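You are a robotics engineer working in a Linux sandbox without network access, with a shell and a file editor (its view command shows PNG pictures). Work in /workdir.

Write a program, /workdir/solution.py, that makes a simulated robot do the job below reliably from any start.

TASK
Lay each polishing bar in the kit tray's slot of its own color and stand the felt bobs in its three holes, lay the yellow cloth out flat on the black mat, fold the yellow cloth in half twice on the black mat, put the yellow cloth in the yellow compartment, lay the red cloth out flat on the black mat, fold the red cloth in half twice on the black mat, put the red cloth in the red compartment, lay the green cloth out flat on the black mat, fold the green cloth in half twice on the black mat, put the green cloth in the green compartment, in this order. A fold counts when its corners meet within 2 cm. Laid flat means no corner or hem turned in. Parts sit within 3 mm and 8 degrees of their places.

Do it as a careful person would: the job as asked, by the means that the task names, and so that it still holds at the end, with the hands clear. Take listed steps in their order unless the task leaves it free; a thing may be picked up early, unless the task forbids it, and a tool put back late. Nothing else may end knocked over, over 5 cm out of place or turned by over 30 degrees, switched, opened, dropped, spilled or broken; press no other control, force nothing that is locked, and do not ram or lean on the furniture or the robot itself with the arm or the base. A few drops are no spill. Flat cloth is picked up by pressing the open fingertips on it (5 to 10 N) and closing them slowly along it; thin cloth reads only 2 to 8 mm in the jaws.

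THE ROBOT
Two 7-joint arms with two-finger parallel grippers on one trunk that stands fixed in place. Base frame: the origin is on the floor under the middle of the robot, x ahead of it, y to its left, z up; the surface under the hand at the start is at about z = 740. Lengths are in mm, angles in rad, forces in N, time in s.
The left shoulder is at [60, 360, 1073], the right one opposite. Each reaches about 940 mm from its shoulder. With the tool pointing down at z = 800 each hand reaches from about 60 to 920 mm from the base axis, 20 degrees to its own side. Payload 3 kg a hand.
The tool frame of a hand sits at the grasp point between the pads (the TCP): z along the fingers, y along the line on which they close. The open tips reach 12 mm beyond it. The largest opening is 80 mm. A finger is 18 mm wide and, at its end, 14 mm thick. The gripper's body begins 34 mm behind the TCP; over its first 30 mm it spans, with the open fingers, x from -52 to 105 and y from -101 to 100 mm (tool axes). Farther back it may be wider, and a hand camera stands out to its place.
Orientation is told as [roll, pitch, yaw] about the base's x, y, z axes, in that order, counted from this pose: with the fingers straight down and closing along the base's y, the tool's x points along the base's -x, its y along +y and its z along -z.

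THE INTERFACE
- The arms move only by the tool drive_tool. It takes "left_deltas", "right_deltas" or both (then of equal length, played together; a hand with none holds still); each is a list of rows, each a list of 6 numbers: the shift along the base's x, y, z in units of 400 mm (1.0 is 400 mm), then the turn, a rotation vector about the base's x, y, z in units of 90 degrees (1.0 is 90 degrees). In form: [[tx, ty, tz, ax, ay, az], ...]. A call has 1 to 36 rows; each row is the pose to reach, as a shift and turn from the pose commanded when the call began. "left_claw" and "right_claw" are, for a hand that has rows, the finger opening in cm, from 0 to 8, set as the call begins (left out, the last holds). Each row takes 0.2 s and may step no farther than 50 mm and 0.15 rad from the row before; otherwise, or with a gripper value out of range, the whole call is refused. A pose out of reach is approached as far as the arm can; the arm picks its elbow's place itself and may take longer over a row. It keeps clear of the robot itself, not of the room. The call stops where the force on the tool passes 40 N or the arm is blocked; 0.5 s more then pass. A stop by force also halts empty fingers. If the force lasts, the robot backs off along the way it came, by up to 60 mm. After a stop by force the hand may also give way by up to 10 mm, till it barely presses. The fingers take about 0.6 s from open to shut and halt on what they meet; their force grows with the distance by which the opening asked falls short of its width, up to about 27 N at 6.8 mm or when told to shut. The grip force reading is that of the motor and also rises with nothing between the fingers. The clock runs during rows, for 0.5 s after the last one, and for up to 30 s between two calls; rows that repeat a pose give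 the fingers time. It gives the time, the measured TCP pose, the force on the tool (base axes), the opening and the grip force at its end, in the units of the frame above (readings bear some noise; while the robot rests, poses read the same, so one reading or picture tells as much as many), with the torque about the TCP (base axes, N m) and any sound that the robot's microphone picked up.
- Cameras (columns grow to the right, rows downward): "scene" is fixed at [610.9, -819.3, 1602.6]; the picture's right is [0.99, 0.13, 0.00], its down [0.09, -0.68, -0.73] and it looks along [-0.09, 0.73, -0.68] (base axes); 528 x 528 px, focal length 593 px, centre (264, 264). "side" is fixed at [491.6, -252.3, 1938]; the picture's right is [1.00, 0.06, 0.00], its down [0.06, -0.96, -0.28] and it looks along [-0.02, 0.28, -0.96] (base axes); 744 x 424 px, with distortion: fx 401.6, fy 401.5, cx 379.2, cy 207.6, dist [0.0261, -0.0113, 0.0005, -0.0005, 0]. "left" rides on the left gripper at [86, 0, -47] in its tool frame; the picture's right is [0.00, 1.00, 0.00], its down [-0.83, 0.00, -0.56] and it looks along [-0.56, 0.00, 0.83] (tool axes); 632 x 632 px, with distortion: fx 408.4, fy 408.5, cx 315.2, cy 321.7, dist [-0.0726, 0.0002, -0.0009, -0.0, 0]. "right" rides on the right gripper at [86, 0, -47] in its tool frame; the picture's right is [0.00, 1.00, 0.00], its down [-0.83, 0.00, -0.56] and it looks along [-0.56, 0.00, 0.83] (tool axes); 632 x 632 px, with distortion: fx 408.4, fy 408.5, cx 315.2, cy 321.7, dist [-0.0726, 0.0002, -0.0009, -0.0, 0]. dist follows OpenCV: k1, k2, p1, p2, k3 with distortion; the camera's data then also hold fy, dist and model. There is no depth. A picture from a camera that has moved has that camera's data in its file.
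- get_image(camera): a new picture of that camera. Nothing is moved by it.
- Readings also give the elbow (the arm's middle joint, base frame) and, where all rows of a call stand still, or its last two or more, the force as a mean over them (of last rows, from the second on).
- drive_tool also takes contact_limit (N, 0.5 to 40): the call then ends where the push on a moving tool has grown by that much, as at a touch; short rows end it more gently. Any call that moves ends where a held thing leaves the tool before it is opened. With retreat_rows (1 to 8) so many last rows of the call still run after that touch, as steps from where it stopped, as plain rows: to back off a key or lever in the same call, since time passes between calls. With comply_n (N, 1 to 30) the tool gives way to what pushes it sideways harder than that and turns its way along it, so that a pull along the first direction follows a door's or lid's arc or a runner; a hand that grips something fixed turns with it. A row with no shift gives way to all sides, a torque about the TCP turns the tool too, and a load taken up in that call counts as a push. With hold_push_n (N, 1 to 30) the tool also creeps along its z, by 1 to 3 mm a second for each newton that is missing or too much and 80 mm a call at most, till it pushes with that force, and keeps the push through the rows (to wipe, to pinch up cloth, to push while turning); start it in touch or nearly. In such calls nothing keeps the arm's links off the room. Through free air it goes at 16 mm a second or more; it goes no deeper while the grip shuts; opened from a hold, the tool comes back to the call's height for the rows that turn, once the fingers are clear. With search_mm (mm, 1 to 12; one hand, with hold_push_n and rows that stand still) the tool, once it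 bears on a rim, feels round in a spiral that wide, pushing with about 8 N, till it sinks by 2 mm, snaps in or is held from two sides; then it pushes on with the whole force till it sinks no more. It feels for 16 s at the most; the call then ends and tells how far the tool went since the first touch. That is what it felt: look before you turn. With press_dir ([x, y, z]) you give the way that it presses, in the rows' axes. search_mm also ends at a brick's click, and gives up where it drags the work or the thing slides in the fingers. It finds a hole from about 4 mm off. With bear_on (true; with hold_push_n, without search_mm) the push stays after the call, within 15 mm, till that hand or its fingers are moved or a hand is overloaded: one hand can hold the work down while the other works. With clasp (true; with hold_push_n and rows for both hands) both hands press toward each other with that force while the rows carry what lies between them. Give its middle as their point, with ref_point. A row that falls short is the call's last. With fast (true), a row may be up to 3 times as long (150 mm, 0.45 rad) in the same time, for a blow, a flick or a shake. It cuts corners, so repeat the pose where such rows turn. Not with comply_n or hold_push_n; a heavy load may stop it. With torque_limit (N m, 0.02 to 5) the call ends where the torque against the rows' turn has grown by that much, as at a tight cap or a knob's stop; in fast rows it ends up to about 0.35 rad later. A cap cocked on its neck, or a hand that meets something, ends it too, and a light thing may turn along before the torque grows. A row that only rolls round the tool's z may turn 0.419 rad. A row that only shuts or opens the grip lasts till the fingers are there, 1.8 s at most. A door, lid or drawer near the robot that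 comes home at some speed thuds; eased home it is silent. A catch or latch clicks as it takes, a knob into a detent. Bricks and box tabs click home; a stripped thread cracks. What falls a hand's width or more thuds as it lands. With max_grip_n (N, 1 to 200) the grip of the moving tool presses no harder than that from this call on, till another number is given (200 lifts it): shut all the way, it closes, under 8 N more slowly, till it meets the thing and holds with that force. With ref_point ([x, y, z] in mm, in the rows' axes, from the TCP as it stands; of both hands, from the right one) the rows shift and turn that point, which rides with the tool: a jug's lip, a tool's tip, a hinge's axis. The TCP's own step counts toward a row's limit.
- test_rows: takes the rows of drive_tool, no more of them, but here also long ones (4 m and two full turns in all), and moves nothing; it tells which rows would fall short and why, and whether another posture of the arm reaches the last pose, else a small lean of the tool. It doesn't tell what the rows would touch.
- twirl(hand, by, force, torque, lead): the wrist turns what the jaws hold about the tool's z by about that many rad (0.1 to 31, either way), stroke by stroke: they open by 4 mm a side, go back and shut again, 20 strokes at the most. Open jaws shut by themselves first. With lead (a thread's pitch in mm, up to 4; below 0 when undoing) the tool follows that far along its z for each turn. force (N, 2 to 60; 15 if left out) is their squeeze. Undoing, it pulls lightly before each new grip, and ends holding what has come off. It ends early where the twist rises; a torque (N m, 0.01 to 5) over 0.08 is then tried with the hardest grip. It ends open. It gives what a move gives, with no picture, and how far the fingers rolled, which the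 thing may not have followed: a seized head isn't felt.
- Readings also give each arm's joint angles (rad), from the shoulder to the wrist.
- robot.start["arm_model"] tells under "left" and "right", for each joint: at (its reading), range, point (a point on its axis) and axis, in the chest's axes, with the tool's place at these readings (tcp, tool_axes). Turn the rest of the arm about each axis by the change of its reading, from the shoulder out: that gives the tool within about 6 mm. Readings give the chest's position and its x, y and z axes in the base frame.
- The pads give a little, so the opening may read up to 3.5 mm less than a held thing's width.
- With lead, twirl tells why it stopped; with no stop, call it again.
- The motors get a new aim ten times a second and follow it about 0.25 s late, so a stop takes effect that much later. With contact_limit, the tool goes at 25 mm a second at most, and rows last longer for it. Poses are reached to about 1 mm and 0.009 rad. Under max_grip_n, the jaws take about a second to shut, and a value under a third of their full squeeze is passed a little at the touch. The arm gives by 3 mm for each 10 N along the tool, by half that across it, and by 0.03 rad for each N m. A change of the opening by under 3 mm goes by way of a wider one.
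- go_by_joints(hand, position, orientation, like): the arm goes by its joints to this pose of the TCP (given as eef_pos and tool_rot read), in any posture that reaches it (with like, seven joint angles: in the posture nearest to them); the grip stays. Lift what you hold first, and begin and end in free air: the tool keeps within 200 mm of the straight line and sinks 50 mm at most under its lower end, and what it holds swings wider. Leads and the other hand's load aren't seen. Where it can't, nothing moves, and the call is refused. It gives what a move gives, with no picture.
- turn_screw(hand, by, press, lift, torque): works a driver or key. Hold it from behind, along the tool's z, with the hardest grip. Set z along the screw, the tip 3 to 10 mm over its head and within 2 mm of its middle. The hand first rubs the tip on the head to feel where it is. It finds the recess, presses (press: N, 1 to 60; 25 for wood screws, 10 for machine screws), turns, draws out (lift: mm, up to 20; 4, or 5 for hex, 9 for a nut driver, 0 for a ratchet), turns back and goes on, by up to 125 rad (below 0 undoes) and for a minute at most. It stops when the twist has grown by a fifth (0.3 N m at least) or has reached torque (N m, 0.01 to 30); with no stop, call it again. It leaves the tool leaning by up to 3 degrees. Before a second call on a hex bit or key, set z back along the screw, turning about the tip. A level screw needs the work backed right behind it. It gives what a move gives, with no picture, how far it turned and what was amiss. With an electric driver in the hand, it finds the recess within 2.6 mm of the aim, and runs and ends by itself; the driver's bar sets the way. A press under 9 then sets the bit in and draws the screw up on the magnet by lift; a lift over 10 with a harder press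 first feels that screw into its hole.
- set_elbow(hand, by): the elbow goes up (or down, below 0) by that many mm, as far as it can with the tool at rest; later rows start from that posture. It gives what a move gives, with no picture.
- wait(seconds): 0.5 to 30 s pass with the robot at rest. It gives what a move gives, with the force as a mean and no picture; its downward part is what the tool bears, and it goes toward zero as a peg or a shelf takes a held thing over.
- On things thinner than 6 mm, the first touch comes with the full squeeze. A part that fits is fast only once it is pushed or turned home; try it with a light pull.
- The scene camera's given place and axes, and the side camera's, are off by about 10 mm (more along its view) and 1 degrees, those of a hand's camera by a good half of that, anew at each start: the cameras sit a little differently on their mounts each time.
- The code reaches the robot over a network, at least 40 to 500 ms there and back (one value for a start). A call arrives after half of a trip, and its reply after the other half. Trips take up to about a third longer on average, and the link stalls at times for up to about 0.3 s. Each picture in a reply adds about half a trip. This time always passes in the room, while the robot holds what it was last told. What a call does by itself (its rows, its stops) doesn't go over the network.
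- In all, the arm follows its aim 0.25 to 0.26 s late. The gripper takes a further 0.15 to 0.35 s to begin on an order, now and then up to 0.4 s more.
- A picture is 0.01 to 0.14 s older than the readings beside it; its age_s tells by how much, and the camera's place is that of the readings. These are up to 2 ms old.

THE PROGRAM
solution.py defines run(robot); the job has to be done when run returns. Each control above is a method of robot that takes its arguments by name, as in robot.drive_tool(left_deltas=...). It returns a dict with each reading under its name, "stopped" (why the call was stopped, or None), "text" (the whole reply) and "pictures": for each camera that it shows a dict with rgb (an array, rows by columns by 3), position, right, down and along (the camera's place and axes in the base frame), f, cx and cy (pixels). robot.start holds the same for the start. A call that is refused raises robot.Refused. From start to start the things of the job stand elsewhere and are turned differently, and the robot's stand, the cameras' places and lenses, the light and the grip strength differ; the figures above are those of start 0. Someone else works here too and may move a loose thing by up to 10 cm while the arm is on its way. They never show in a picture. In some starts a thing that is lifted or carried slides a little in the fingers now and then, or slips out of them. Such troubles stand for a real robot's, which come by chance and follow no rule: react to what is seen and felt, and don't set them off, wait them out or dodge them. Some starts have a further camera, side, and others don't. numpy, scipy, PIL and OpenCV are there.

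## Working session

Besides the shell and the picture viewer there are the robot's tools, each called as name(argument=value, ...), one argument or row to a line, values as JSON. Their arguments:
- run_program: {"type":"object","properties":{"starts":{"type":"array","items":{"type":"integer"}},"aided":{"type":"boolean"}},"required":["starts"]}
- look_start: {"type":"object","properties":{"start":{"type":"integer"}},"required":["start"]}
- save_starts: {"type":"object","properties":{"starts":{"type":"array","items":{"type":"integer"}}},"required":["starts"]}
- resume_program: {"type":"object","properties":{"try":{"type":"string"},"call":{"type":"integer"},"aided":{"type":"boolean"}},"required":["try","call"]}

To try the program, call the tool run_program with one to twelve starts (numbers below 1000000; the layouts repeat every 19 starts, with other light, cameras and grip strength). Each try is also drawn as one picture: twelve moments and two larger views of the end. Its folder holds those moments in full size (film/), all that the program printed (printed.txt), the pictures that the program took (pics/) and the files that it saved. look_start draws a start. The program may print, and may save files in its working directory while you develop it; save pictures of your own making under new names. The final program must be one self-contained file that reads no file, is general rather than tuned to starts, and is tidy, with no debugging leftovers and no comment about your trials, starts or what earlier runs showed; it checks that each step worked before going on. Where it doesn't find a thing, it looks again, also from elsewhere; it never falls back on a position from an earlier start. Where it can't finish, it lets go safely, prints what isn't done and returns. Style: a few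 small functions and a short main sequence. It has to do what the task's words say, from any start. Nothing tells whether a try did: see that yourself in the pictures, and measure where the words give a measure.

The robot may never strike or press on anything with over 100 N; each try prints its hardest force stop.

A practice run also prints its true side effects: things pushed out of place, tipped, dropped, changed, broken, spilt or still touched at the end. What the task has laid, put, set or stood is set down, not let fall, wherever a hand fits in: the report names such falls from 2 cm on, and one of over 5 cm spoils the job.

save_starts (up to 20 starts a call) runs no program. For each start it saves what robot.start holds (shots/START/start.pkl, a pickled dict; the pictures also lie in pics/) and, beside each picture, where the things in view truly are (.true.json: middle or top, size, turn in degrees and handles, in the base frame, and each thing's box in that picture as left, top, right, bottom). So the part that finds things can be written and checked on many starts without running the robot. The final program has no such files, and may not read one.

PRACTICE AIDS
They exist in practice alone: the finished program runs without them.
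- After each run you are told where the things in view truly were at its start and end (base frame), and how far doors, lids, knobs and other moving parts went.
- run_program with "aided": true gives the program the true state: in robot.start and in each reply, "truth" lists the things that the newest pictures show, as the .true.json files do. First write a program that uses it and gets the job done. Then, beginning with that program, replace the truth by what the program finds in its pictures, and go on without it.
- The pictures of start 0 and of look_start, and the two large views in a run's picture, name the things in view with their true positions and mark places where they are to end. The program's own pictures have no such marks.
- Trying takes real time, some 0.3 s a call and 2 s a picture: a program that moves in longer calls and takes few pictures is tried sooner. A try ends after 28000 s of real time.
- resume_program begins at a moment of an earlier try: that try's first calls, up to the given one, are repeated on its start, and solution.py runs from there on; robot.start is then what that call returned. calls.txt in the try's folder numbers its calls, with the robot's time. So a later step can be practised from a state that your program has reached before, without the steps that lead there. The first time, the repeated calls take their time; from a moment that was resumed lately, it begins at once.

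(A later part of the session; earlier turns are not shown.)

run_program(
  starts=[38,39,40,41,42,43,34,36],
  aided=true,
)

```text
start 38: the program ran to its end; ended at 935 s after 386 calls; force stops 3, the hardest at 40 N; side effects: none; picture: runs/021_start38/film.png
truly, at the start (base frame, mm): felt bob middle [728.0, -94.0, 772.0], turned -62.0 degrees; felt bob middle [747.0, -129.0, 772.0], turned -62.0 degrees; felt bob middle [766.0, -165.0, 772.0], turned -62.0 degrees; white polishing bar middle [732.0, 62.0, 752.0], turned -96.0 degrees; brown polishing bar middle [690.0, 1.0, 752.0], turned -97.0 degrees; blue polishing bar middle [714.0, 140.0, 752.0], turned -94.0 degrees; yellow cloth middle [430.0, 384.0, 755.0]; black mat top [480.0, 130.0, 743.0], turned -90.0 degrees; yellow compartment top [427.0, -122.0, 746.0], turned -90.0 degrees; red cloth middle [602.0, 380.0, 753.0]; red compartment top [427.0, -288.0, 746.0], turned -90.0 degrees; green cloth middle [716.0, 236.0, 755.0]; green compartment top [593.0, -288.0, 746.0], turned -90.0 degrees; polishing kit tray middle [510.0, -205.0, 757.0], turned -90.0 degrees; narrow drilled block middle [747.0, -129.0, 751.0], turned -62.0 degrees; red poppet middle [560.0, -489.0, 765.0], turned -90.0 degrees
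truly, at the end (base frame, mm): felt bob middle [728.0, -94.0, 772.0], turned -62.0 degrees; felt bob middle [747.0, -129.0, 772.0], turned -62.0 degrees; felt bob middle [766.0, -165.0, 772.0], turned -62.0 degrees; white polishing bar middle [732.0, 62.0, 752.0], turned -96.0 degrees; brown polishing bar middle [691.0, 0.0, 752.0], turned -97.0 degrees; blue polishing bar middle [714.0, 140.0, 752.0], turned -94.0 degrees; yellow cloth middle [469.0, 108.0, 744.0]; black mat top [480.0, 130.0, 743.0], turned -90.0 degrees; yellow compartment top [427.0, -122.0, 746.0], turned -90.0 degrees; red cloth middle [602.0, 380.0, 753.0]; red compartment top [427.0, -288.0, 746.0], turned -90.0 degrees; green cloth middle [715.0, 238.0, 755.0]; green compartment top [593.0, -288.0, 746.0], turned -90.0 degrees; red poppet middle [560.0, -489.0, 765.0], turned -90.0 degrees; hose tail middle [560.0, -545.0, 776.0], turned -90.0 degrees; cream impeller middle [467.0, -550.0, 746.0], turned -68.0 degrees
pack_cloth (yellow): the cloth does not lie flat
pack_cloth (yellow): the cloth does not lie flat

start 39: the program ran to its end; ended at 731 s after 348 calls; force stops 36, the hardest at 40 N; side effects: none; picture: runs/021_start39/film.png
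truly, at the start (base frame, mm): felt bob middle [761.0, -102.0, 772.0], turned -120.0 degrees; felt bob middle [741.0, -137.0, 772.0], turned -120.0 degrees; felt bob middle [721.0, -172.0, 772.0], turned -120.0 degrees; white polishing bar middle [714.0, 56.0, 752.0], turned -87.0 degrees; brown polishing bar middle [690.0, -2.0, 752.0], turned -92.0 degrees; blue polishing bar middle [722.0, 137.0, 752.0], turned -81.0 degrees; yellow cloth middle [429.0, 384.0, 755.0]; black mat top [480.0, 130.0, 743.0], turned -90.0 degrees; yellow compartment top [427.0, -122.0, 746.0], turned -90.0 degrees; red cloth middle [602.0, 380.0, 753.0]; red compartment top [427.0, -288.0, 746.0], turned -90.0 degrees; green cloth middle [716.0, 237.0, 755.0]; green compartment top [593.0, -288.0, 746.0], turned -90.0 degrees; polishing kit tray middle [510.0, -205.0, 757.0], turned -90.0 degrees; narrow drilled block middle [741.0, -137.0, 751.0], turned -120.0 degrees; red poppet middle [560.0, -489.0, 765.0], turned -90.0 degrees
truly, at the end (base frame, mm): felt bob middle [761.0, -102.0, 772.0], turned -120.0 degrees; felt bob middle [741.0, -137.0, 772.0], turned -120.0 degrees; felt bob middle [721.0, -172.0, 772.0], turned -120.0 degrees; white polishing bar middle [714.0, 56.0, 752.0], turned -87.0 degrees; brown polishing bar middle [690.0, -2.0, 752.0], turned -92.0 degrees; blue polishing bar middle [722.0, 137.0, 752.0], turned -81.0 degrees; yellow cloth middle [453.0, 160.0, 760.0]; black mat top [480.0, 130.0, 743.0], turned -90.0 degrees; yellow compartment top [427.0, -122.0, 746.0], turned -90.0 degrees; red cloth middle [602.0, 380.0, 753.0]; red compartment top [427.0, -288.0, 746.0], turned -90.0 degrees; green cloth middle [716.0, 237.0, 755.0]; green compartment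 top [593.0, -288.0, 746.0], turned -90.0 degrees; red poppet middle [560.0, -489.0, 765.0], turned -90.0 degrees; hose tail middle [560.0, -545.0, 776.0], turned -90.0 degrees; cream impeller middle [467.0, -550.0, 746.0], turned -68.0 degrees
pack_cloth (yellow): the cloth does not lie flat
pack_cloth (yellow): the cloth does not lie flat
pack_cloth (yellow): the fingers missed the hanging cloth

start 40: the program ran to its end; ended at 959 s after 467 calls; force stops 5, the hardest at 40 N; side effects: none; picture: runs/021_start40/film.png
truly, at the start (base frame, mm): felt bob middle [797.0, 0.0, 772.0], turned -66.0 degrees; felt bob middle [813.0, -36.0, 772.0], turned -66.0 degrees; felt bob middle [830.0, -73.0, 772.0], turned -66.0 degrees; white polishing bar middle [690.0, 58.0, 752.0], turned -87.0 degrees; brown polishing bar middle [701.0, 1.0, 752.0], turned -83.0 degrees; blue polishing bar middle [735.0, 131.0, 752.0], turned -77.0 degrees; yellow cloth middle [429.0, 384.0, 755.0]; black mat top [480.0, 130.0, 743.0], turned -90.0 degrees; yellow compartment top [427.0, -122.0, 746.0], turned -90.0 degrees; red cloth middle [602.0, 380.0, 753.0]; red compartment top [427.0, -288.0, 746.0], turned -90.0 degrees; green cloth middle [716.0, 237.0, 755.0]; green compartment top [593.0, -288.0, 746.0], turned -90.0 degrees; polishing kit tray middle [510.0, -205.0, 757.0], turned -90.0 degrees; narrow drilled block middle [813.0, -36.0, 751.0], turned -66.0 degrees; red poppet middle [560.0, -489.0, 765.0], turned -90.0 degrees
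truly, at the end (base frame, mm): felt bob middle [797.0, 0.0, 772.0], turned -66.0 degrees; felt bob middle [813.0, -36.0, 772.0], turned -66.0 degrees; felt bob middle [830.0, -73.0, 772.0], turned -66.0 degrees; white polishing bar middle [736.0, 70.0, 752.0], turned -77.0 degrees; brown polishing bar middle [701.0, 1.0, 752.0], turned -83.0 degrees; blue polishing bar middle [735.0, 131.0, 752.0], turned -77.0 degrees; yellow cloth middle [471.0, 109.0, 744.0]; black mat top [480.0, 130.0, 743.0], turned -90.0 degrees; yellow compartment top [427.0, -122.0, 746.0], turned -90.0 degrees; red cloth middle [602.0, 380.0, 753.0]; red compartment top [427.0, -288.0, 746.0], turned -90.0 degrees; green cloth middle [716.0, 238.0, 755.0]; green compartment top [593.0, -288.0, 746.0], turned -90.0 degrees; red poppet middle [560.0, -489.0, 765.0], turned -90.0 degrees; hose tail middle [560.0, -545.0, 776.0], turned -90.0 degrees; cream impeller middle [467.0, -550.0, 746.0], turned -68.0 degrees
pack_cloth (yellow): the cloth does not lie flat
pack_cloth (yellow): the cloth does not lie flat
pack_cloth (yellow): the cloth does not lie flat

start 41: the program ran to its end; ended at 1241 s after 579 calls; force stops 12, the hardest at 40 N; side effects: none; picture: runs/021_start41/film.png
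truly, at the start (base frame, mm): felt bob middle [727.0, -130.0, 772.0], turned -59.0 degrees; felt bob middle [748.0, -164.0, 772.0], turned -59.0 degrees; felt bob middle [768.0, -198.0, 772.0], turned -59.0 degrees; white polishing bar middle [680.0, 59.0, 752.0], turned -82.0 degrees; brown polishing bar middle [712.0, 5.0, 752.0], turned -87.0 degrees; blue polishing bar middle [692.0, 132.0, 752.0], turned -108.0 degrees; yellow cloth middle [430.0, 384.0, 755.0]; black mat top [480.0, 130.0, 743.0], turned -90.0 degrees; yellow compartment top [427.0, -122.0, 746.0], turned -90.0 degrees; red cloth middle [602.0, 380.0, 753.0]; red compartment top [427.0, -288.0, 746.0], turned -90.0 degrees; green cloth middle [716.0, 236.0, 755.0]; green compartment top [593.0, -288.0, 746.0], turned -90.0 degrees; narrow drilled block middle [748.0, -164.0, 751.0], turned -59.0 degrees; polishing kit tray middle [510.0, -205.0, 757.0], turned -90.0 degrees; red poppet middle [560.0, -489.0, 765.0], turned -90.0 degrees
truly, at the end (base frame, mm): felt bob middle [727.0, -130.0, 772.0], turned -59.0 degrees; felt bob middle [748.0, -164.0, 772.0], turned -59.0 degrees; felt bob middle [768.0, -198.0, 772.0], turned -59.0 degrees; white polishing bar middle [732.0, 77.0, 752.0], turned -68.0 degrees; brown polishing bar middle [712.0, 5.0, 752.0], turned -87.0 degrees; blue polishing bar middle [692.0, 132.0, 752.0], turned -108.0 degrees; yellow cloth middle [466.0, 109.0, 745.0]; black mat top [480.0, 130.0, 743.0], turned -90.0 degrees; yellow compartment top [427.0, -122.0, 746.0], turned -90.0 degrees; red cloth middle [602.0, 380.0, 753.0]; red compartment top [427.0, -288.0, 746.0], turned -90.0 degrees; green cloth middle [716.0, 238.0, 755.0]; green compartment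 top [593.0, -288.0, 746.0], turned -90.0 degrees; red poppet middle [560.0, -489.0, 765.0], turned -90.0 degrees; hose tail middle [560.0, -545.0, 776.0], turned -90.0 degrees; cream impeller middle [467.0, -550.0, 746.0], turned -68.0 degrees
pack_cloth (yellow): the cloth does not lie flat
pack_cloth (yellow): the cloth does not lie flat
pack_cloth (yellow): the cloth does not lie flat

start 42: the program ran to its end; ended at 1126 s after 596 calls; force stops 13, the hardest at 40 N; side effects: none; picture: runs/021_start42/film.png
truly, at the start (base frame, mm): felt bob middle [762.0, -127.0, 772.0], turned -100.0 degrees; felt bob middle [755.0, -166.0, 772.0], turned -100.0 degrees; felt bob middle [748.0, -206.0, 772.0], turned -100.0 degrees; white polishing bar middle [693.0, 59.0, 752.0], turned -78.0 degrees; brown polishing bar middle [731.0, 0.0, 752.0], turned -95.0 degrees; blue polishing bar middle [741.0, 124.0, 752.0], turned -82.0 degrees; yellow cloth middle [429.0, 384.0, 755.0]; black mat top [480.0, 130.0, 743.0], turned -90.0 degrees; yellow compartment top [427.0, -122.0, 746.0], turned -90.0 degrees; red cloth middle [602.0, 380.0, 753.0]; red compartment top [427.0, -288.0, 746.0], turned -90.0 degrees; green cloth middle [716.0, 237.0, 755.0]; green compartment top [593.0, -288.0, 746.0], turned -90.0 degrees; polishing kit tray middle [510.0, -205.0, 757.0], turned -90.0 degrees; narrow drilled block middle [755.0, -166.0, 751.0], turned -100.0 degrees; red poppet middle [560.0, -489.0, 765.0], turned -90.0 degrees
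truly, at the end (base frame, mm): felt bob middle [762.0, -127.0, 772.0], turned -100.0 degrees; felt bob middle [755.0, -166.0, 772.0], turned -100.0 degrees; felt bob middle [748.0, -206.0, 772.0], turned -100.0 degrees; white polishing bar middle [740.0, 64.0, 752.0], turned -79.0 degrees; brown polishing bar middle [731.0, 0.0, 752.0], turned -95.0 degrees; blue polishing bar middle [741.0, 124.0, 752.0], turned -82.0 degrees; yellow cloth middle [462.0, 109.0, 745.0]; black mat top [480.0, 130.0, 743.0], turned -90.0 degrees; yellow compartment top [427.0, -122.0, 746.0], turned -90.0 degrees; red cloth middle [602.0, 380.0, 753.0]; red compartment top [427.0, -288.0, 746.0], turned -90.0 degrees; green cloth middle [715.0, 238.0, 755.0]; green compartment top [593.0, -288.0, 746.0], turned -90.0 degrees; red poppet middle [560.0, -489.0, 765.0], turned -90.0 degrees; hose tail middle [560.0, -545.0, 776.0], turned -90.0 degrees; cream impeller middle [467.0, -550.0, 746.0], turned -68.0 degrees
pack_cloth (yellow): the cloth does not lie flat
pack_cloth (yellow): the cloth does not lie flat
pack_cloth (yellow): the cloth does not lie flat

start 43: the program ran to its end; ended at 1238 s after 627 calls; force stops 12, the hardest at 40 N; side effects: none; picture: runs/021_start43/film.png
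truly, at the start (base frame, mm): felt bob middle [762.0, -82.0, 772.0], turned -62.0 degrees; felt bob middle [781.0, -117.0, 772.0], turned -62.0 degrees; felt bob middle [800.0, -152.0, 772.0], turned -62.0 degrees; white polishing bar middle [717.0, 60.0, 752.0], turned -82.0 degrees; brown polishing bar middle [701.0, 3.0, 752.0], turned -83.0 degrees; blue polishing bar middle [699.0, 124.0, 752.0], turned -73.0 degrees; yellow cloth middle [429.0, 384.0, 755.0]; black mat top [480.0, 130.0, 743.0], turned -90.0 degrees; yellow compartment top [427.0, -122.0, 746.0], turned -90.0 degrees; red cloth middle [602.0, 380.0, 753.0]; red compartment top [427.0, -288.0, 746.0], turned -90.0 degrees; green cloth middle [716.0, 237.0, 755.0]; green compartment top [593.0, -288.0, 746.0], turned -90.0 degrees; polishing kit tray middle [510.0, -205.0, 757.0], turned -90.0 degrees; narrow drilled block middle [781.0, -117.0, 751.0], turned -62.0 degrees
truly, at the end (base frame, mm): felt bob middle [762.0, -82.0, 772.0], turned -62.0 degrees; felt bob middle [781.0, -117.0, 772.0], turned -62.0 degrees; felt bob middle [800.0, -152.0, 772.0], turned -62.0 degrees; white polishing bar middle [739.0, 66.0, 752.0], turned -80.0 degrees; brown polishing bar middle [701.0, 3.0, 752.0], turned -83.0 degrees; blue polishing bar middle [699.0, 124.0, 752.0], turned -73.0 degrees; yellow cloth middle [513.0, 155.0, 755.0]; black mat top [480.0, 130.0, 743.0], turned -90.0 degrees; yellow compartment top [427.0, -122.0, 746.0], turned -90.0 degrees; red cloth middle [602.0, 380.0, 753.0]; red compartment top [427.0, -288.0, 746.0], turned -90.0 degrees; green cloth middle [715.0, 238.0, 755.0]; green compartment top [593.0, -288.0, 746.0], turned -90.0 degrees; red poppet middle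 [560.0, -489.0, 765.0], turned -90.0 degrees; hose tail middle [560.0, -545.0, 776.0], turned -90.0 degrees; cream impeller middle [467.0, -550.0, 746.0], turned -68.0 degrees
pack_cloth (yellow): the cloth does not lie flat
pack_cloth (yellow): the cloth does not lie flat
pack_cloth (yellow): the second fold is not neat

start 34: the program ran to its end; ended at 648 s after 379 calls; force stops 61, the hardest at 40 N; side effects: none; picture: runs/021_start34/film.png
truly, at the start (base frame, mm): felt bob middle [712.0, -91.0, 772.0], turned -108.0 degrees; felt bob middle [700.0, -129.0, 772.0], turned -108.0 degrees; felt bob middle [688.0, -167.0, 772.0], turned -108.0 degrees; white polishing bar middle [676.0, 103.0, 752.0], turned -84.0 degrees; brown polishing bar middle [640.0, 48.0, 752.0], turned -92.0 degrees; blue polishing bar middle [694.0, 154.0, 752.0], turned -88.0 degrees; yellow cloth middle [380.0, 434.0, 755.0]; black mat top [430.0, 180.0, 743.0], turned -90.0 degrees; yellow compartment top [377.0, -72.0, 746.0], turned -90.0 degrees; red cloth middle [552.0, 430.0, 753.0]; red compartment top [377.0, -238.0, 746.0], turned -90.0 degrees; green cloth middle [666.0, 286.0, 755.0]; green compartment top [543.0, -238.0, 746.0], turned -90.0 degrees; hose tail middle [510.0, -495.0, 776.0], turned -90.0 degrees; cream impeller middle [417.0, -500.0, 746.0], turned -68.0 degrees; cream impeller middle [417.0, -585.0, 746.0], turned -99.0 degrees
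truly, at the end (base frame, mm): felt bob middle [712.0, -91.0, 772.0], turned -108.0 degrees; felt bob middle [700.0, -129.0, 772.0], turned -108.0 degrees; felt bob middle [688.0, -167.0, 772.0], turned -108.0 degrees; white polishing bar middle [676.0, 103.0, 752.0], turned -84.0 degrees; brown polishing bar middle [640.0, 48.0, 752.0], turned -92.0 degrees; blue polishing bar middle [694.0, 154.0, 752.0], turned -88.0 degrees; yellow cloth middle [407.0, 173.0, 761.0]; black mat top [430.0, 180.0, 743.0], turned -90.0 degrees; yellow compartment top [377.0, -72.0, 746.0], turned -90.0 degrees; red cloth middle [552.0, 430.0, 753.0]; red compartment top [377.0, -238.0, 746.0], turned -90.0 degrees; green cloth middle [666.0, 286.0, 755.0]; green compartment top [543.0, -238.0, 746.0], turned -90.0 degrees; red poppet middle [510.0, -439.0, 765.0], turned -90.0 degrees; hose tail middle [510.0, -495.0, 776.0], turned -90.0 degrees; small drilled block middle [510.0, -465.0, 751.0], turned -90.0 degrees
pack_cloth (yellow): stopped in row 2 (left hand): the arm was blocked (arm near the other arm); the commanded pose is now the measured one
pack_cloth (yellow): stopped in row 2 (left hand): the arm was blocked (arm near the other arm); the commanded pose is now the measured one
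pack_cloth (yellow): the fingers missed the cloth

start 36: the program ran to its end; ended at 1122 s after 562 calls; force stops 2, the hardest at 40 N; side effects: none; picture: runs/021_start36/film.png
truly, at the start (base frame, mm): felt bob middle [811.0, -42.0, 772.0], turned -106.0 degrees; felt bob middle [800.0, -81.0, 772.0], turned -106.0 degrees; felt bob middle [789.0, -119.0, 772.0], turned -106.0 degrees; white polishing bar middle [784.0, 114.0, 752.0], turned -91.0 degrees; brown polishing bar middle [789.0, 52.0, 752.0], turned -88.0 degrees; blue polishing bar middle [764.0, 173.0, 752.0], turned -109.0 degrees; yellow cloth middle [480.0, 434.0, 755.0]; black mat top [530.0, 180.0, 743.0], turned -90.0 degrees; yellow compartment top [477.0, -72.0, 746.0], turned -90.0 degrees; red cloth middle [652.0, 430.0, 753.0]; red compartment top [477.0, -238.0, 746.0], turned -90.0 degrees; green cloth middle [766.0, 286.0, 755.0]; green compartment top [643.0, -238.0, 746.0], turned -90.0 degrees; cream impeller middle [435.0, -585.0, 746.0], turned -90.0 degrees; cream impeller middle [435.0, -500.0, 746.0], turned -76.0 degrees; cream impeller middle [517.0, -585.0, 746.0], turned -99.0 degrees
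truly, at the end (base frame, mm): felt bob middle [811.0, -42.0, 772.0], turned -106.0 degrees; felt bob middle [800.0, -81.0, 772.0], turned -106.0 degrees; felt bob middle [789.0, -119.0, 772.0], turned -106.0 degrees; white polishing bar middle [784.0, 114.0, 752.0], turned -91.0 degrees; brown polishing bar middle [789.0, 52.0, 752.0], turned -88.0 degrees; blue polishing bar middle [764.0, 173.0, 752.0], turned -109.0 degrees; yellow cloth middle [518.0, 163.0, 745.0]; black mat top [530.0, 180.0, 743.0], turned -90.0 degrees; yellow compartment top [477.0, -72.0, 746.0], turned -90.0 degrees; red cloth middle [652.0, 430.0, 753.0]; red compartment top [477.0, -238.0, 746.0], turned -90.0 degrees; green cloth middle [765.0, 288.0, 755.0]; green compartment top [643.0, -238.0, 746.0], turned -90.0 degrees; cream impeller middle [435.0, -500.0, 746.0], turned -76.0 degrees; cream impeller middle [517.0, -500.0, 746.0], turned -68.0 degrees; hose tail middle [610.0, -495.0, 776.0], turned -90.0 degrees
pack_cloth (yellow): the cloth does not lie flat
pack_cloth (yellow): the cloth does not lie flat
pack_cloth (yellow): the cloth does not lie flat
```

run_program(
  starts=[0,1,2,3,4,5,6,7,8,10,15,17],
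  aided=true,
)

```text
start 0: the program ran to its end; ended at 1134 s after 678 calls; force stops 90, the hardest at 40 N; side effects: none; picture: runs/022_start0/film.png
truly, at the start (base frame, mm): felt bob middle [728.0, -94.0, 772.0], turned -62.0 degrees; felt bob middle [747.0, -129.0, 772.0], turned -62.0 degrees; felt bob middle [766.0, -165.0, 772.0], turned -62.0 degrees; white polishing bar middle [732.0, 62.0, 752.0], turned -96.0 degrees; brown polishing bar middle [690.0, 1.0, 752.0], turned -97.0 degrees; blue polishing bar middle [714.0, 140.0, 752.0], turned -94.0 degrees; yellow cloth middle [430.0, 384.0, 755.0]; black mat top [480.0, 130.0, 743.0], turned -90.0 degrees; yellow compartment top [427.0, -122.0, 746.0], turned -90.0 degrees; red cloth middle [602.0, 380.0, 753.0]; red compartment top [427.0, -288.0, 746.0], turned -90.0 degrees; green cloth middle [716.0, 236.0, 755.0]; green compartment top [593.0, -288.0, 746.0], turned -90.0 degrees; cream impeller middle [385.0, -550.0, 746.0], turned -76.0 degrees; hose tail middle [560.0, -545.0, 776.0], turned -90.0 degrees; cream impeller middle [467.0, -550.0, 746.0], turned -68.0 degrees
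truly, at the end (base frame, mm): felt bob middle [728.0, -94.0, 772.0], turned -62.0 degrees; felt bob middle [747.0, -129.0, 772.0], turned -62.0 degrees; felt bob middle [766.0, -165.0, 772.0], turned -62.0 degrees; white polishing bar middle [732.0, 62.0, 752.0], turned -96.0 degrees; brown polishing bar middle [690.0, 1.0, 752.0], turned -97.0 degrees; blue polishing bar middle [714.0, 140.0, 752.0], turned -94.0 degrees; yellow cloth middle [371.0, 108.0, 736.0]; black mat top [480.0, 130.0, 743.0], turned -90.0 degrees; yellow compartment top [427.0, -122.0, 746.0], turned -90.0 degrees; red cloth middle [602.0, 380.0, 753.0]; red compartment top [427.0, -288.0, 746.0], turned -90.0 degrees; green cloth middle [716.0, 236.0, 755.0]; green compartment top [593.0, -288.0, 746.0], turned -90.0 degrees; red poppet middle [560.0, -489.0, 765.0], turned -90.0 degrees; hose tail middle [560.0, -545.0, 776.0], turned -90.0 degrees; cream impeller middle [467.0, -550.0, 746.0], turned -68.0 degrees
pack_cloth (yellow): the cloth does not lie flat
pack_cloth (yellow): the cloth does not lie flat
pack_cloth (yellow): the cloth does not lie flat

start 1: the program ran to its end; ended at 1204 s after 591 calls; force stops 15, the hardest at 40 N; side effects: none; picture: runs/022_start1/film.png
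truly, at the start (base frame, mm): felt bob middle [761.0, -102.0, 772.0], turned -120.0 degrees; felt bob middle [741.0, -137.0, 772.0], turned -120.0 degrees; felt bob middle [721.0, -172.0, 772.0], turned -120.0 degrees; white polishing bar middle [714.0, 56.0, 752.0], turned -87.0 degrees; brown polishing bar middle [690.0, -2.0, 752.0], turned -92.0 degrees; blue polishing bar middle [722.0, 137.0, 752.0], turned -81.0 degrees; yellow cloth middle [430.0, 384.0, 755.0]; black mat top [480.0, 130.0, 743.0], turned -90.0 degrees; yellow compartment top [427.0, -122.0, 746.0], turned -90.0 degrees; red cloth middle [602.0, 380.0, 753.0]; red compartment top [427.0, -288.0, 746.0], turned -90.0 degrees; green cloth middle [716.0, 236.0, 755.0]; green compartment top [593.0, -288.0, 746.0], turned -90.0 degrees; narrow drilled block middle [741.0, -137.0, 751.0], turned -120.0 degrees; polishing kit tray middle [510.0, -205.0, 757.0], turned -90.0 degrees; red poppet middle [560.0, -489.0, 765.0], turned -90.0 degrees
truly, at the end (base frame, mm): felt bob middle [761.0, -102.0, 772.0], turned -120.0 degrees; felt bob middle [741.0, -137.0, 772.0], turned -120.0 degrees; felt bob middle [721.0, -172.0, 772.0], turned -120.0 degrees; white polishing bar middle [740.0, 59.0, 752.0], turned -84.0 degrees; brown polishing bar middle [690.0, -2.0, 752.0], turned -92.0 degrees; blue polishing bar middle [722.0, 137.0, 752.0], turned -81.0 degrees; yellow cloth middle [468.0, 110.0, 745.0]; black mat top [480.0, 130.0, 743.0], turned -90.0 degrees; yellow compartment top [427.0, -122.0, 746.0], turned -90.0 degrees; red cloth middle [602.0, 380.0, 753.0]; red compartment top [427.0, -288.0, 746.0], turned -90.0 degrees; green cloth middle [716.0, 238.0, 755.0]; green compartment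 top [593.0, -288.0, 746.0], turned -90.0 degrees; red poppet middle [560.0, -489.0, 765.0], turned -90.0 degrees; hose tail middle [560.0, -545.0, 776.0], turned -90.0 degrees; cream impeller middle [467.0, -550.0, 746.0], turned -68.0 degrees
pack_cloth (yellow): the cloth does not lie flat
pack_cloth (yellow): the cloth does not lie flat
pack_cloth (yellow): the cloth does not lie flat

start 2: the program ran to its end; ended at 1169 s after 712 calls; force stops 97, the hardest at 40 N; side effects: none; picture: runs/022_start2/film.png
truly, at the start (base frame, mm): felt bob middle [797.0, 0.0, 772.0], turned -66.0 degrees; felt bob middle [813.0, -37.0, 772.0], turned -66.0 degrees; felt bob middle [830.0, -73.0, 772.0], turned -66.0 degrees; white polishing bar middle [690.0, 58.0, 752.0], turned -87.0 degrees; brown polishing bar middle [701.0, 0.0, 752.0], turned -83.0 degrees; blue polishing bar middle [736.0, 131.0, 752.0], turned -77.0 degrees; yellow cloth middle [430.0, 384.0, 755.0]; black mat top [480.0, 130.0, 743.0], turned -90.0 degrees; yellow compartment top [427.0, -122.0, 746.0], turned -90.0 degrees; red cloth middle [602.0, 380.0, 753.0]; red compartment top [427.0, -288.0, 746.0], turned -90.0 degrees; green cloth middle [716.0, 236.0, 755.0]; green compartment top [593.0, -288.0, 746.0], turned -90.0 degrees; cream impeller middle [385.0, -550.0, 746.0], turned -76.0 degrees; hose tail middle [560.0, -545.0, 776.0], turned -90.0 degrees; cream impeller middle [467.0, -550.0, 746.0], turned -68.0 degrees
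truly, at the end (base frame, mm): felt bob middle [797.0, 0.0, 772.0], turned -66.0 degrees; felt bob middle [813.0, -37.0, 772.0], turned -66.0 degrees; felt bob middle [830.0, -73.0, 772.0], turned -66.0 degrees; white polishing bar middle [690.0, 58.0, 752.0], turned -87.0 degrees; brown polishing bar middle [701.0, 0.0, 752.0], turned -83.0 degrees; blue polishing bar middle [736.0, 131.0, 752.0], turned -77.0 degrees; yellow cloth middle [406.0, 90.0, 743.0]; black mat top [480.0, 130.0, 743.0], turned -90.0 degrees; yellow compartment top [427.0, -122.0, 746.0], turned -90.0 degrees; red cloth middle [602.0, 380.0, 753.0]; red compartment top [427.0, -288.0, 746.0], turned -90.0 degrees; green cloth middle [716.0, 236.0, 755.0]; green compartment top [593.0, -288.0, 746.0], turned -90.0 degrees; red poppet middle [560.0, -489.0, 765.0], turned -90.0 degrees; hose tail middle [560.0, -545.0, 776.0], turned -90.0 degrees; cream impeller middle [467.0, -550.0, 746.0], turned -68.0 degrees
pack_cloth (yellow): the cloth does not lie flat
pack_cloth (yellow): the cloth does not lie flat
pack_cloth (yellow): the cloth does not lie flat

start 3: the program ran to its end; ended at 919 s after 458 calls; force stops 12, the hardest at 40 N; side effects: none; picture: runs/022_start3/film.png
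truly, at the start (base frame, mm): felt bob middle [727.0, -130.0, 772.0], turned -59.0 degrees; felt bob middle [748.0, -164.0, 772.0], turned -59.0 degrees; felt bob middle [768.0, -198.0, 772.0], turned -59.0 degrees; white polishing bar middle [680.0, 59.0, 752.0], turned -82.0 degrees; brown polishing bar middle [712.0, 5.0, 752.0], turned -87.0 degrees; blue polishing bar middle [692.0, 132.0, 752.0], turned -108.0 degrees; yellow cloth middle [430.0, 384.0, 755.0]; black mat top [480.0, 130.0, 743.0], turned -90.0 degrees; yellow compartment top [427.0, -122.0, 746.0], turned -90.0 degrees; red cloth middle [602.0, 380.0, 753.0]; red compartment top [427.0, -288.0, 746.0], turned -90.0 degrees; green cloth middle [716.0, 236.0, 755.0]; green compartment top [593.0, -288.0, 746.0], turned -90.0 degrees; polishing kit tray middle [510.0, -205.0, 757.0], turned -90.0 degrees; narrow drilled block middle [748.0, -164.0, 751.0], turned -59.0 degrees; red poppet middle [560.0, -489.0, 765.0], turned -90.0 degrees
truly, at the end (base frame, mm): felt bob middle [727.0, -130.0, 772.0], turned -59.0 degrees; felt bob middle [748.0, -164.0, 772.0], turned -59.0 degrees; felt bob middle [768.0, -198.0, 772.0], turned -59.0 degrees; white polishing bar middle [733.0, 76.0, 752.0], turned -71.0 degrees; brown polishing bar middle [712.0, 5.0, 752.0], turned -87.0 degrees; blue polishing bar middle [692.0, 132.0, 752.0], turned -108.0 degrees; yellow cloth middle [468.0, 110.0, 744.0]; black mat top [480.0, 130.0, 743.0], turned -90.0 degrees; yellow compartment top [427.0, -122.0, 746.0], turned -90.0 degrees; red cloth middle [602.0, 380.0, 753.0]; red compartment top [427.0, -288.0, 746.0], turned -90.0 degrees; green cloth middle [716.0, 238.0, 755.0]; green compartment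 top [593.0, -288.0, 746.0], turned -90.0 degrees; red poppet middle [560.0, -489.0, 765.0], turned -90.0 degrees; hose tail middle [560.0, -545.0, 776.0], turned -90.0 degrees; cream impeller middle [467.0, -550.0, 746.0], turned -68.0 degrees
pack_cloth (yellow): the cloth does not lie flat
pack_cloth (yellow): the cloth does not lie flat
pack_cloth (yellow): the cloth does not lie flat

start 4: the program ran to its end; ended at 936 s after 536 calls; force stops 56, the hardest at 40 N; side effects: none; picture: runs/022_start4/film.png
truly, at the start (base frame, mm): felt bob middle [762.0, -127.0, 772.0], turned -100.0 degrees; felt bob middle [755.0, -167.0, 772.0], turned -100.0 degrees; felt bob middle [748.0, -206.0, 772.0], turned -100.0 degrees; white polishing bar middle [693.0, 59.0, 752.0], turned -78.0 degrees; brown polishing bar middle [731.0, -1.0, 752.0], turned -95.0 degrees; blue polishing bar middle [741.0, 123.0, 752.0], turned -82.0 degrees; yellow cloth middle [430.0, 384.0, 755.0]; black mat top [480.0, 130.0, 743.0], turned -90.0 degrees; yellow compartment top [427.0, -122.0, 746.0], turned -90.0 degrees; red cloth middle [602.0, 380.0, 753.0]; red compartment top [427.0, -288.0, 746.0], turned -90.0 degrees; green cloth middle [716.0, 236.0, 755.0]; green compartment top [593.0, -288.0, 746.0], turned -90.0 degrees; polishing kit tray middle [510.0, -205.0, 757.0], turned -90.0 degrees; narrow drilled block middle [755.0, -167.0, 751.0], turned -100.0 degrees
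truly, at the end (base frame, mm): felt bob middle [762.0, -127.0, 772.0], turned -100.0 degrees; felt bob middle [755.0, -167.0, 772.0], turned -100.0 degrees; felt bob middle [748.0, -206.0, 772.0], turned -100.0 degrees; white polishing bar middle [693.0, 59.0, 752.0], turned -78.0 degrees; brown polishing bar middle [731.0, -1.0, 752.0], turned -95.0 degrees; blue polishing bar middle [741.0, 123.0, 752.0], turned -82.0 degrees; yellow cloth middle [415.0, 26.0, 752.0]; black mat top [480.0, 130.0, 743.0], turned -90.0 degrees; yellow compartment top [427.0, -122.0, 746.0], turned -90.0 degrees; red cloth middle [602.0, 380.0, 753.0]; red compartment top [427.0, -288.0, 746.0], turned -90.0 degrees; green cloth middle [716.0, 236.0, 755.0]; green compartment top [593.0, -288.0, 746.0], turned -90.0 degrees; red poppet middle [560.0, -489.0, 765.0], turned -90.0 degrees; hose tail middle [560.0, -545.0, 776.0], turned -90.0 degrees; cream impeller middle [467.0, -550.0, 746.0], turned -68.0 degrees
pack_cloth (yellow): the cloth does not lie flat
pack_cloth (yellow): the cloth does not lie flat
pack_cloth (yellow): the cloth does not lie flat

start 5: the program ran to its end; ended at 1105 s after 578 calls; force stops 11, the hardest at 40 N; side effects: none; picture: runs/022_start5/film.png
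truly, at the start (base frame, mm): felt bob middle [762.0, -82.0, 772.0], turned -62.0 degrees; felt bob middle [781.0, -117.0, 772.0], turned -62.0 degrees; felt bob middle [800.0, -152.0, 772.0], turned -62.0 degrees; white polishing bar middle [717.0, 60.0, 752.0], turned -82.0 degrees; brown polishing bar middle [701.0, 3.0, 752.0], turned -83.0 degrees; blue polishing bar middle [699.0, 124.0, 752.0], turned -73.0 degrees; yellow cloth middle [429.0, 384.0, 755.0]; black mat top [480.0, 130.0, 743.0], turned -90.0 degrees; yellow compartment top [427.0, -122.0, 746.0], turned -90.0 degrees; red cloth middle [602.0, 380.0, 753.0]; red compartment top [427.0, -288.0, 746.0], turned -90.0 degrees; green cloth middle [716.0, 237.0, 755.0]; green compartment top [593.0, -288.0, 746.0], turned -90.0 degrees; polishing kit tray middle [510.0, -205.0, 757.0], turned -90.0 degrees; narrow drilled block middle [781.0, -117.0, 751.0], turned -62.0 degrees; brass taper plug middle [416.0, 784.0, 769.0], turned -56.0 degrees
truly, at the end (base frame, mm): felt bob middle [762.0, -82.0, 772.0], turned -62.0 degrees; felt bob middle [781.0, -117.0, 772.0], turned -62.0 degrees; felt bob middle [800.0, -152.0, 772.0], turned -62.0 degrees; white polishing bar middle [739.0, 66.0, 752.0], turned -77.0 degrees; brown polishing bar middle [701.0, 3.0, 752.0], turned -83.0 degrees; blue polishing bar middle [699.0, 124.0, 752.0], turned -73.0 degrees; yellow cloth middle [466.0, 114.0, 745.0]; black mat top [480.0, 130.0, 743.0], turned -90.0 degrees; yellow compartment top [427.0, -122.0, 746.0], turned -90.0 degrees; red cloth middle [602.0, 380.0, 753.0]; red compartment top [427.0, -288.0, 746.0], turned -90.0 degrees; green cloth middle [715.0, 238.0, 755.0]; green compartment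 top [593.0, -288.0, 746.0], turned -90.0 degrees; red poppet middle [560.0, -489.0, 765.0], turned -90.0 degrees; hose tail middle [560.0, -545.0, 776.0], turned -90.0 degrees; cream impeller middle [467.0, -550.0, 746.0], turned -68.0 degrees
pack_cloth (yellow): the cloth does not lie flat
pack_cloth (yellow): the cloth does not lie flat
pack_cloth (yellow): the cloth does not lie flat

start 6: the program ran to its end; ended at 1269 s after 677 calls; force stops 94, the hardest at 40 N; side effects: none; picture: runs/022_start6/film.png
truly, at the start (base frame, mm): felt bob middle [798.0, -35.0, 772.0], turned -102.0 degrees; felt bob middle [790.0, -74.0, 772.0], turned -102.0 degrees; felt bob middle [782.0, -113.0, 772.0], turned -102.0 degrees; white polishing bar middle [684.0, 70.0, 752.0], turned -95.0 degrees; brown polishing bar middle [678.0, 6.0, 752.0], turned -93.0 degrees; blue polishing bar middle [697.0, 130.0, 752.0], turned -88.0 degrees; yellow cloth middle [429.0, 384.0, 755.0]; black mat top [480.0, 130.0, 743.0], turned -90.0 degrees; yellow compartment top [427.0, -122.0, 746.0], turned -90.0 degrees; red cloth middle [602.0, 380.0, 753.0]; red compartment top [427.0, -288.0, 746.0], turned -90.0 degrees; green cloth middle [716.0, 237.0, 755.0]; green compartment top [593.0, -288.0, 746.0], turned -90.0 degrees; polishing kit tray middle [510.0, -205.0, 757.0], turned -90.0 degrees; narrow drilled block middle [790.0, -74.0, 751.0], turned -102.0 degrees
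truly, at the end (base frame, mm): felt bob middle [798.0, -35.0, 772.0], turned -102.0 degrees; felt bob middle [790.0, -74.0, 772.0], turned -102.0 degrees; felt bob middle [782.0, -113.0, 772.0], turned -102.0 degrees; white polishing bar middle [684.0, 70.0, 752.0], turned -95.0 degrees; brown polishing bar middle [678.0, 6.0, 752.0], turned -93.0 degrees; blue polishing bar middle [697.0, 130.0, 752.0], turned -88.0 degrees; yellow cloth middle [371.0, 111.0, 735.0]; black mat top [480.0, 130.0, 743.0], turned -90.0 degrees; yellow compartment top [427.0, -122.0, 746.0], turned -90.0 degrees; red cloth middle [602.0, 380.0, 753.0]; red compartment top [427.0, -288.0, 746.0], turned -90.0 degrees; green cloth middle [716.0, 237.0, 755.0]; green compartment top [593.0, -288.0, 746.0], turned -90.0 degrees; red poppet middle [560.0, -489.0, 765.0], turned -90.0 degrees; hose tail middle [560.0, -545.0, 776.0], turned -90.0 degrees; cream impeller middle [467.0, -550.0, 746.0], turned -68.0 degrees
pack_cloth (yellow): the cloth does not lie flat
pack_cloth (yellow): the cloth does not lie flat
pack_cloth (yellow): the cloth does not lie flat

start 7: the program ran to its end; ended at 1206 s after 581 calls; force stops 8, the hardest at 40 N; side effects: none; picture: runs/022_start7/film.png
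truly, at the start (base frame, mm): felt bob middle [746.0, -133.0, 772.0], turned -85.0 degrees; felt bob middle [749.0, -173.0, 772.0], turned -85.0 degrees; felt bob middle [753.0, -212.0, 772.0], turned -85.0 degrees; white polishing bar middle [707.0, 57.0, 752.0], turned -77.0 degrees; brown polishing bar middle [690.0, -2.0, 752.0], turned -92.0 degrees; blue polishing bar middle [738.0, 131.0, 752.0], turned -76.0 degrees; yellow cloth middle [430.0, 384.0, 755.0]; black mat top [480.0, 130.0, 743.0], turned -90.0 degrees; yellow compartment top [427.0, -122.0, 746.0], turned -90.0 degrees; red cloth middle [602.0, 380.0, 753.0]; red compartment top [427.0, -288.0, 746.0], turned -90.0 degrees; green cloth middle [716.0, 236.0, 755.0]; green compartment top [593.0, -288.0, 746.0], turned -90.0 degrees; narrow drilled block middle [749.0, -173.0, 751.0], turned -85.0 degrees; polishing kit tray middle [510.0, -205.0, 757.0], turned -90.0 degrees
truly, at the end (base frame, mm): felt bob middle [746.0, -133.0, 772.0], turned -85.0 degrees; felt bob middle [749.0, -173.0, 772.0], turned -85.0 degrees; felt bob middle [753.0, -212.0, 772.0], turned -85.0 degrees; white polishing bar middle [740.0, 60.0, 752.0], turned -79.0 degrees; brown polishing bar middle [690.0, -2.0, 752.0], turned -92.0 degrees; blue polishing bar middle [738.0, 131.0, 752.0], turned -76.0 degrees; yellow cloth middle [464.0, 119.0, 745.0]; black mat top [480.0, 130.0, 743.0], turned -90.0 degrees; yellow compartment top [427.0, -122.0, 746.0], turned -90.0 degrees; red cloth middle [602.0, 380.0, 753.0]; red compartment top [427.0, -288.0, 746.0], turned -90.0 degrees; green cloth middle [716.0, 238.0, 755.0]; green compartment top [593.0, -288.0, 746.0], turned -90.0 degrees; red poppet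 middle [560.0, -489.0, 765.0], turned -90.0 degrees; hose tail middle [560.0, -545.0, 776.0], turned -90.0 degrees; cream impeller middle [467.0, -550.0, 746.0], turned -68.0 degrees
pack_cloth (yellow): the cloth does not lie flat
pack_cloth (yellow): the cloth does not lie flat
pack_cloth (yellow): the cloth does not lie flat

start 8: the program ran to its end; ended at 913 s after 463 calls; force stops 55, the hardest at 40 N; side effects: none; picture: runs/022_start8/film.png
truly, at the start (base frame, mm): felt bob middle [761.0, -61.0, 772.0], turned -96.0 degrees; felt bob middle [757.0, -101.0, 772.0], turned -96.0 degrees; felt bob middle [753.0, -141.0, 772.0], turned -96.0 degrees; white polishing bar middle [721.0, 51.0, 752.0], turned -81.0 degrees; brown polishing bar middle [690.0, -2.0, 752.0], turned -92.0 degrees; blue polishing bar middle [709.0, 144.0, 752.0], turned -91.0 degrees; yellow cloth middle [430.0, 384.0, 755.0]; black mat top [480.0, 130.0, 743.0], turned -90.0 degrees; yellow compartment top [427.0, -122.0, 746.0], turned -90.0 degrees; red cloth middle [602.0, 380.0, 753.0]; red compartment top [427.0, -288.0, 746.0], turned -90.0 degrees; green cloth middle [716.0, 236.0, 755.0]; green compartment top [593.0, -288.0, 746.0], turned -90.0 degrees; polishing kit tray middle [510.0, -205.0, 757.0], turned -90.0 degrees; narrow drilled block middle [757.0, -101.0, 751.0], turned -96.0 degrees
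truly, at the end (base frame, mm): felt bob middle [761.0, -61.0, 772.0], turned -96.0 degrees; felt bob middle [757.0, -101.0, 772.0], turned -96.0 degrees; felt bob middle [753.0, -141.0, 772.0], turned -96.0 degrees; white polishing bar middle [721.0, 51.0, 752.0], turned -81.0 degrees; brown polishing bar middle [690.0, -2.0, 752.0], turned -92.0 degrees; blue polishing bar middle [709.0, 144.0, 752.0], turned -91.0 degrees; yellow cloth middle [383.0, 108.0, 739.0]; black mat top [480.0, 130.0, 743.0], turned -90.0 degrees; yellow compartment top [427.0, -122.0, 746.0], turned -90.0 degrees; red cloth middle [602.0, 380.0, 753.0]; red compartment top [427.0, -288.0, 746.0], turned -90.0 degrees; green cloth middle [716.0, 236.0, 755.0]; green compartment top [593.0, -288.0, 746.0], turned -90.0 degrees; red poppet middle [560.0, -489.0, 765.0], turned -90.0 degrees; hose tail middle [560.0, -545.0, 776.0], turned -90.0 degrees; cream impeller middle [467.0, -550.0, 746.0], turned -68.0 degrees
pack_cloth (yellow): the cloth does not lie flat
pack_cloth (yellow): the cloth does not lie flat

start 10: the program ran to its end; ended at 1156 s after 602 calls; force stops 11, the hardest at 40 N; side effects: none; picture: runs/022_start10/film.png
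truly, at the start (base frame, mm): felt bob middle [737.0, -75.0, 772.0], turned -103.0 degrees; felt bob middle [729.0, -114.0, 772.0], turned -103.0 degrees; felt bob middle [720.0, -153.0, 772.0], turned -103.0 degrees; white polishing bar middle [720.0, 54.0, 752.0], turned -89.0 degrees; brown polishing bar middle [700.0, 5.0, 752.0], turned -93.0 degrees; blue polishing bar middle [698.0, 123.0, 752.0], turned -72.0 degrees; yellow cloth middle [429.0, 384.0, 755.0]; black mat top [480.0, 130.0, 743.0], turned -90.0 degrees; yellow compartment top [427.0, -122.0, 746.0], turned -90.0 degrees; red cloth middle [602.0, 380.0, 753.0]; red compartment top [427.0, -288.0, 746.0], turned -90.0 degrees; green cloth middle [716.0, 237.0, 755.0]; green compartment top [593.0, -288.0, 746.0], turned -90.0 degrees; polishing kit tray middle [510.0, -205.0, 757.0], turned -90.0 degrees; narrow drilled block middle [729.0, -114.0, 751.0], turned -103.0 degrees
truly, at the end (base frame, mm): felt bob middle [737.0, -75.0, 772.0], turned -103.0 degrees; felt bob middle [729.0, -114.0, 772.0], turned -103.0 degrees; felt bob middle [720.0, -153.0, 772.0], turned -103.0 degrees; white polishing bar middle [740.0, 58.0, 752.0], turned -84.0 degrees; brown polishing bar middle [700.0, 5.0, 752.0], turned -93.0 degrees; blue polishing bar middle [698.0, 123.0, 752.0], turned -72.0 degrees; yellow cloth middle [469.0, 111.0, 745.0]; black mat top [480.0, 130.0, 743.0], turned -90.0 degrees; yellow compartment top [427.0, -122.0, 746.0], turned -90.0 degrees; red cloth middle [602.0, 380.0, 753.0]; red compartment top [427.0, -288.0, 746.0], turned -90.0 degrees; green cloth middle [716.0, 238.0, 755.0]; green compartment top [593.0, -288.0, 746.0], turned -90.0 degrees; red poppet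 middle [560.0, -489.0, 765.0], turned -90.0 degrees; hose tail middle [560.0, -545.0, 776.0], turned -90.0 degrees; cream impeller middle [467.0, -550.0, 746.0], turned -68.0 degrees
pack_cloth (yellow): the cloth does not lie flat
pack_cloth (yellow): the cloth does not lie flat
pack_cloth (yellow): the cloth does not lie flat

start 15: the program ran to its end; ended at 855 s after 460 calls; force stops 65, the hardest at 69 N; side effects: none; picture: runs/022_start15/film.png
truly, at the start (base frame, mm): felt bob middle [712.0, -91.0, 772.0], turned -108.0 degrees; felt bob middle [700.0, -129.0, 772.0], turned -108.0 degrees; felt bob middle [688.0, -167.0, 772.0], turned -108.0 degrees; white polishing bar middle [676.0, 103.0, 752.0], turned -84.0 degrees; brown polishing bar middle [640.0, 48.0, 752.0], turned -92.0 degrees; blue polishing bar middle [694.0, 154.0, 752.0], turned -88.0 degrees; yellow cloth middle [380.0, 434.0, 755.0]; black mat top [430.0, 180.0, 743.0], turned -90.0 degrees; yellow compartment top [377.0, -72.0, 746.0], turned -90.0 degrees; red cloth middle [552.0, 430.0, 753.0]; red compartment top [377.0, -238.0, 746.0], turned -90.0 degrees; green cloth middle [666.0, 286.0, 755.0]; green compartment top [543.0, -238.0, 746.0], turned -90.0 degrees; polishing kit tray middle [460.0, -155.0, 757.0], turned -90.0 degrees
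truly, at the end (base frame, mm): felt bob middle [717.0, -97.0, 772.0], turned -88.0 degrees; felt bob middle [718.0, -136.0, 772.0], turned -88.0 degrees; felt bob middle [721.0, -176.0, 772.0], turned -88.0 degrees; white polishing bar middle [676.0, 103.0, 752.0], turned -84.0 degrees; brown polishing bar middle [640.0, 48.0, 752.0], turned -92.0 degrees; blue polishing bar middle [694.0, 154.0, 752.0], turned -88.0 degrees; yellow cloth middle [445.0, 70.0, 760.0]; black mat top [430.0, 180.0, 743.0], turned -90.0 degrees; yellow compartment top [443.0, -187.0, 746.0], turned -80.0 degrees; red cloth middle [554.0, 435.0, 750.0]; red compartment top [471.0, -351.0, 746.0], turned -80.0 degrees; green cloth middle [666.0, 286.0, 755.0]; green compartment top [635.0, -322.0, 746.0], turned -80.0 degrees; red poppet middle [529.0, -473.0, 765.0], turned -94.0 degrees; hose tail middle [526.0, -529.0, 776.0], turned -98.0 degrees; cream impeller middle [417.0, -500.0, 746.0], turned -68.0 degrees
pack_cloth (yellow): stopped in row 2 (left hand): the arm was blocked (arm near the other arm); the commanded pose is now the measured one
clearing the hands: stopped in row 1 (left hand): the arm was blocked (arm near the other arm); the commanded pose is now the measured one
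pack_cloth (yellow): the cloth does not lie flat
pack_cloth (yellow): stopped in row 11 (left hand): the force on the tool passed its limit at 69 N (the readings are from after the stop); the commanded pose is now the measured one

start 17: the program ran to its end; ended at 990 s after 498 calls; force stops 3, the hardest at 40 N; side effects: none; picture: runs/022_start17/film.png
truly, at the start (base frame, mm): felt bob middle [811.0, -42.0, 772.0], turned -106.0 degrees; felt bob middle [800.0, -81.0, 772.0], turned -106.0 degrees; felt bob middle [789.0, -119.0, 772.0], turned -106.0 degrees; white polishing bar middle [784.0, 114.0, 752.0], turned -91.0 degrees; brown polishing bar middle [789.0, 52.0, 752.0], turned -88.0 degrees; blue polishing bar middle [764.0, 173.0, 752.0], turned -109.0 degrees; yellow cloth middle [480.0, 434.0, 755.0]; black mat top [530.0, 180.0, 743.0], turned -90.0 degrees; yellow compartment top [477.0, -72.0, 746.0], turned -90.0 degrees; red cloth middle [652.0, 430.0, 753.0]; red compartment top [477.0, -238.0, 746.0], turned -90.0 degrees; green cloth middle [766.0, 286.0, 755.0]; green compartment top [643.0, -238.0, 746.0], turned -90.0 degrees; cream impeller middle [435.0, -585.0, 746.0], turned -90.0 degrees; cream impeller middle [435.0, -500.0, 746.0], turned -76.0 degrees; cream impeller middle [517.0, -585.0, 746.0], turned -99.0 degrees
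truly, at the end (base frame, mm): felt bob middle [811.0, -42.0, 772.0], turned -106.0 degrees; felt bob middle [800.0, -81.0, 772.0], turned -106.0 degrees; felt bob middle [789.0, -119.0, 772.0], turned -106.0 degrees; white polishing bar middle [784.0, 114.0, 752.0], turned -91.0 degrees; brown polishing bar middle [789.0, 52.0, 752.0], turned -88.0 degrees; blue polishing bar middle [764.0, 173.0, 752.0], turned -109.0 degrees; yellow cloth middle [540.0, 224.0, 757.0]; black mat top [530.0, 180.0, 743.0], turned -90.0 degrees; yellow compartment top [477.0, -72.0, 746.0], turned -90.0 degrees; red cloth middle [652.0, 430.0, 753.0]; red compartment top [477.0, -238.0, 746.0], turned -90.0 degrees; green cloth middle [766.0, 288.0, 755.0]; green compartment top [643.0, -238.0, 746.0], turned -90.0 degrees; cream impeller middle [435.0, -500.0, 746.0], turned -76.0 degrees; cream impeller middle [517.0, -500.0, 746.0], turned -68.0 degrees; red poppet middle [610.0, -439.0, 765.0], turned -90.0 degrees
pack_cloth (yellow): the second fold is not neat
pack_cloth (yellow): the cloth does not lie flat
pack_cloth (yellow): the second fold is not neat
```

```bash
cd /workdir; ls -d runs/02[1-9]* | tr '\n' ' '; for r in 021_start38 022_start0; do stat -c '%y %n' runs/$r/s001.pkl runs/$r/log.txt; done
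```

```text
runs/021_start34 runs/021_start36 runs/021_start38 runs/021_start39 runs/021_start40 runs/021_start41 runs/021_start42 runs/021_start43 runs/022_start0 runs/022_start1 runs/022_start10 runs/022_start15 runs/022_start17 runs/022_start2 runs/022_start3 runs/022_start4 runs/022_start5 runs/022_start6 runs/022_start7 runs/022_start8 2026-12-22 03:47:01.772581281 +0000 runs/021_start38/s001.pkl
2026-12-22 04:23:30.650147442 +0000 runs/021_start38/log.txt
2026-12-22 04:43:53.120908199 +0000 runs/022_start0/s001.pkl
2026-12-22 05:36:09.306828261 +0000 runs/022_start0/log.txt
```

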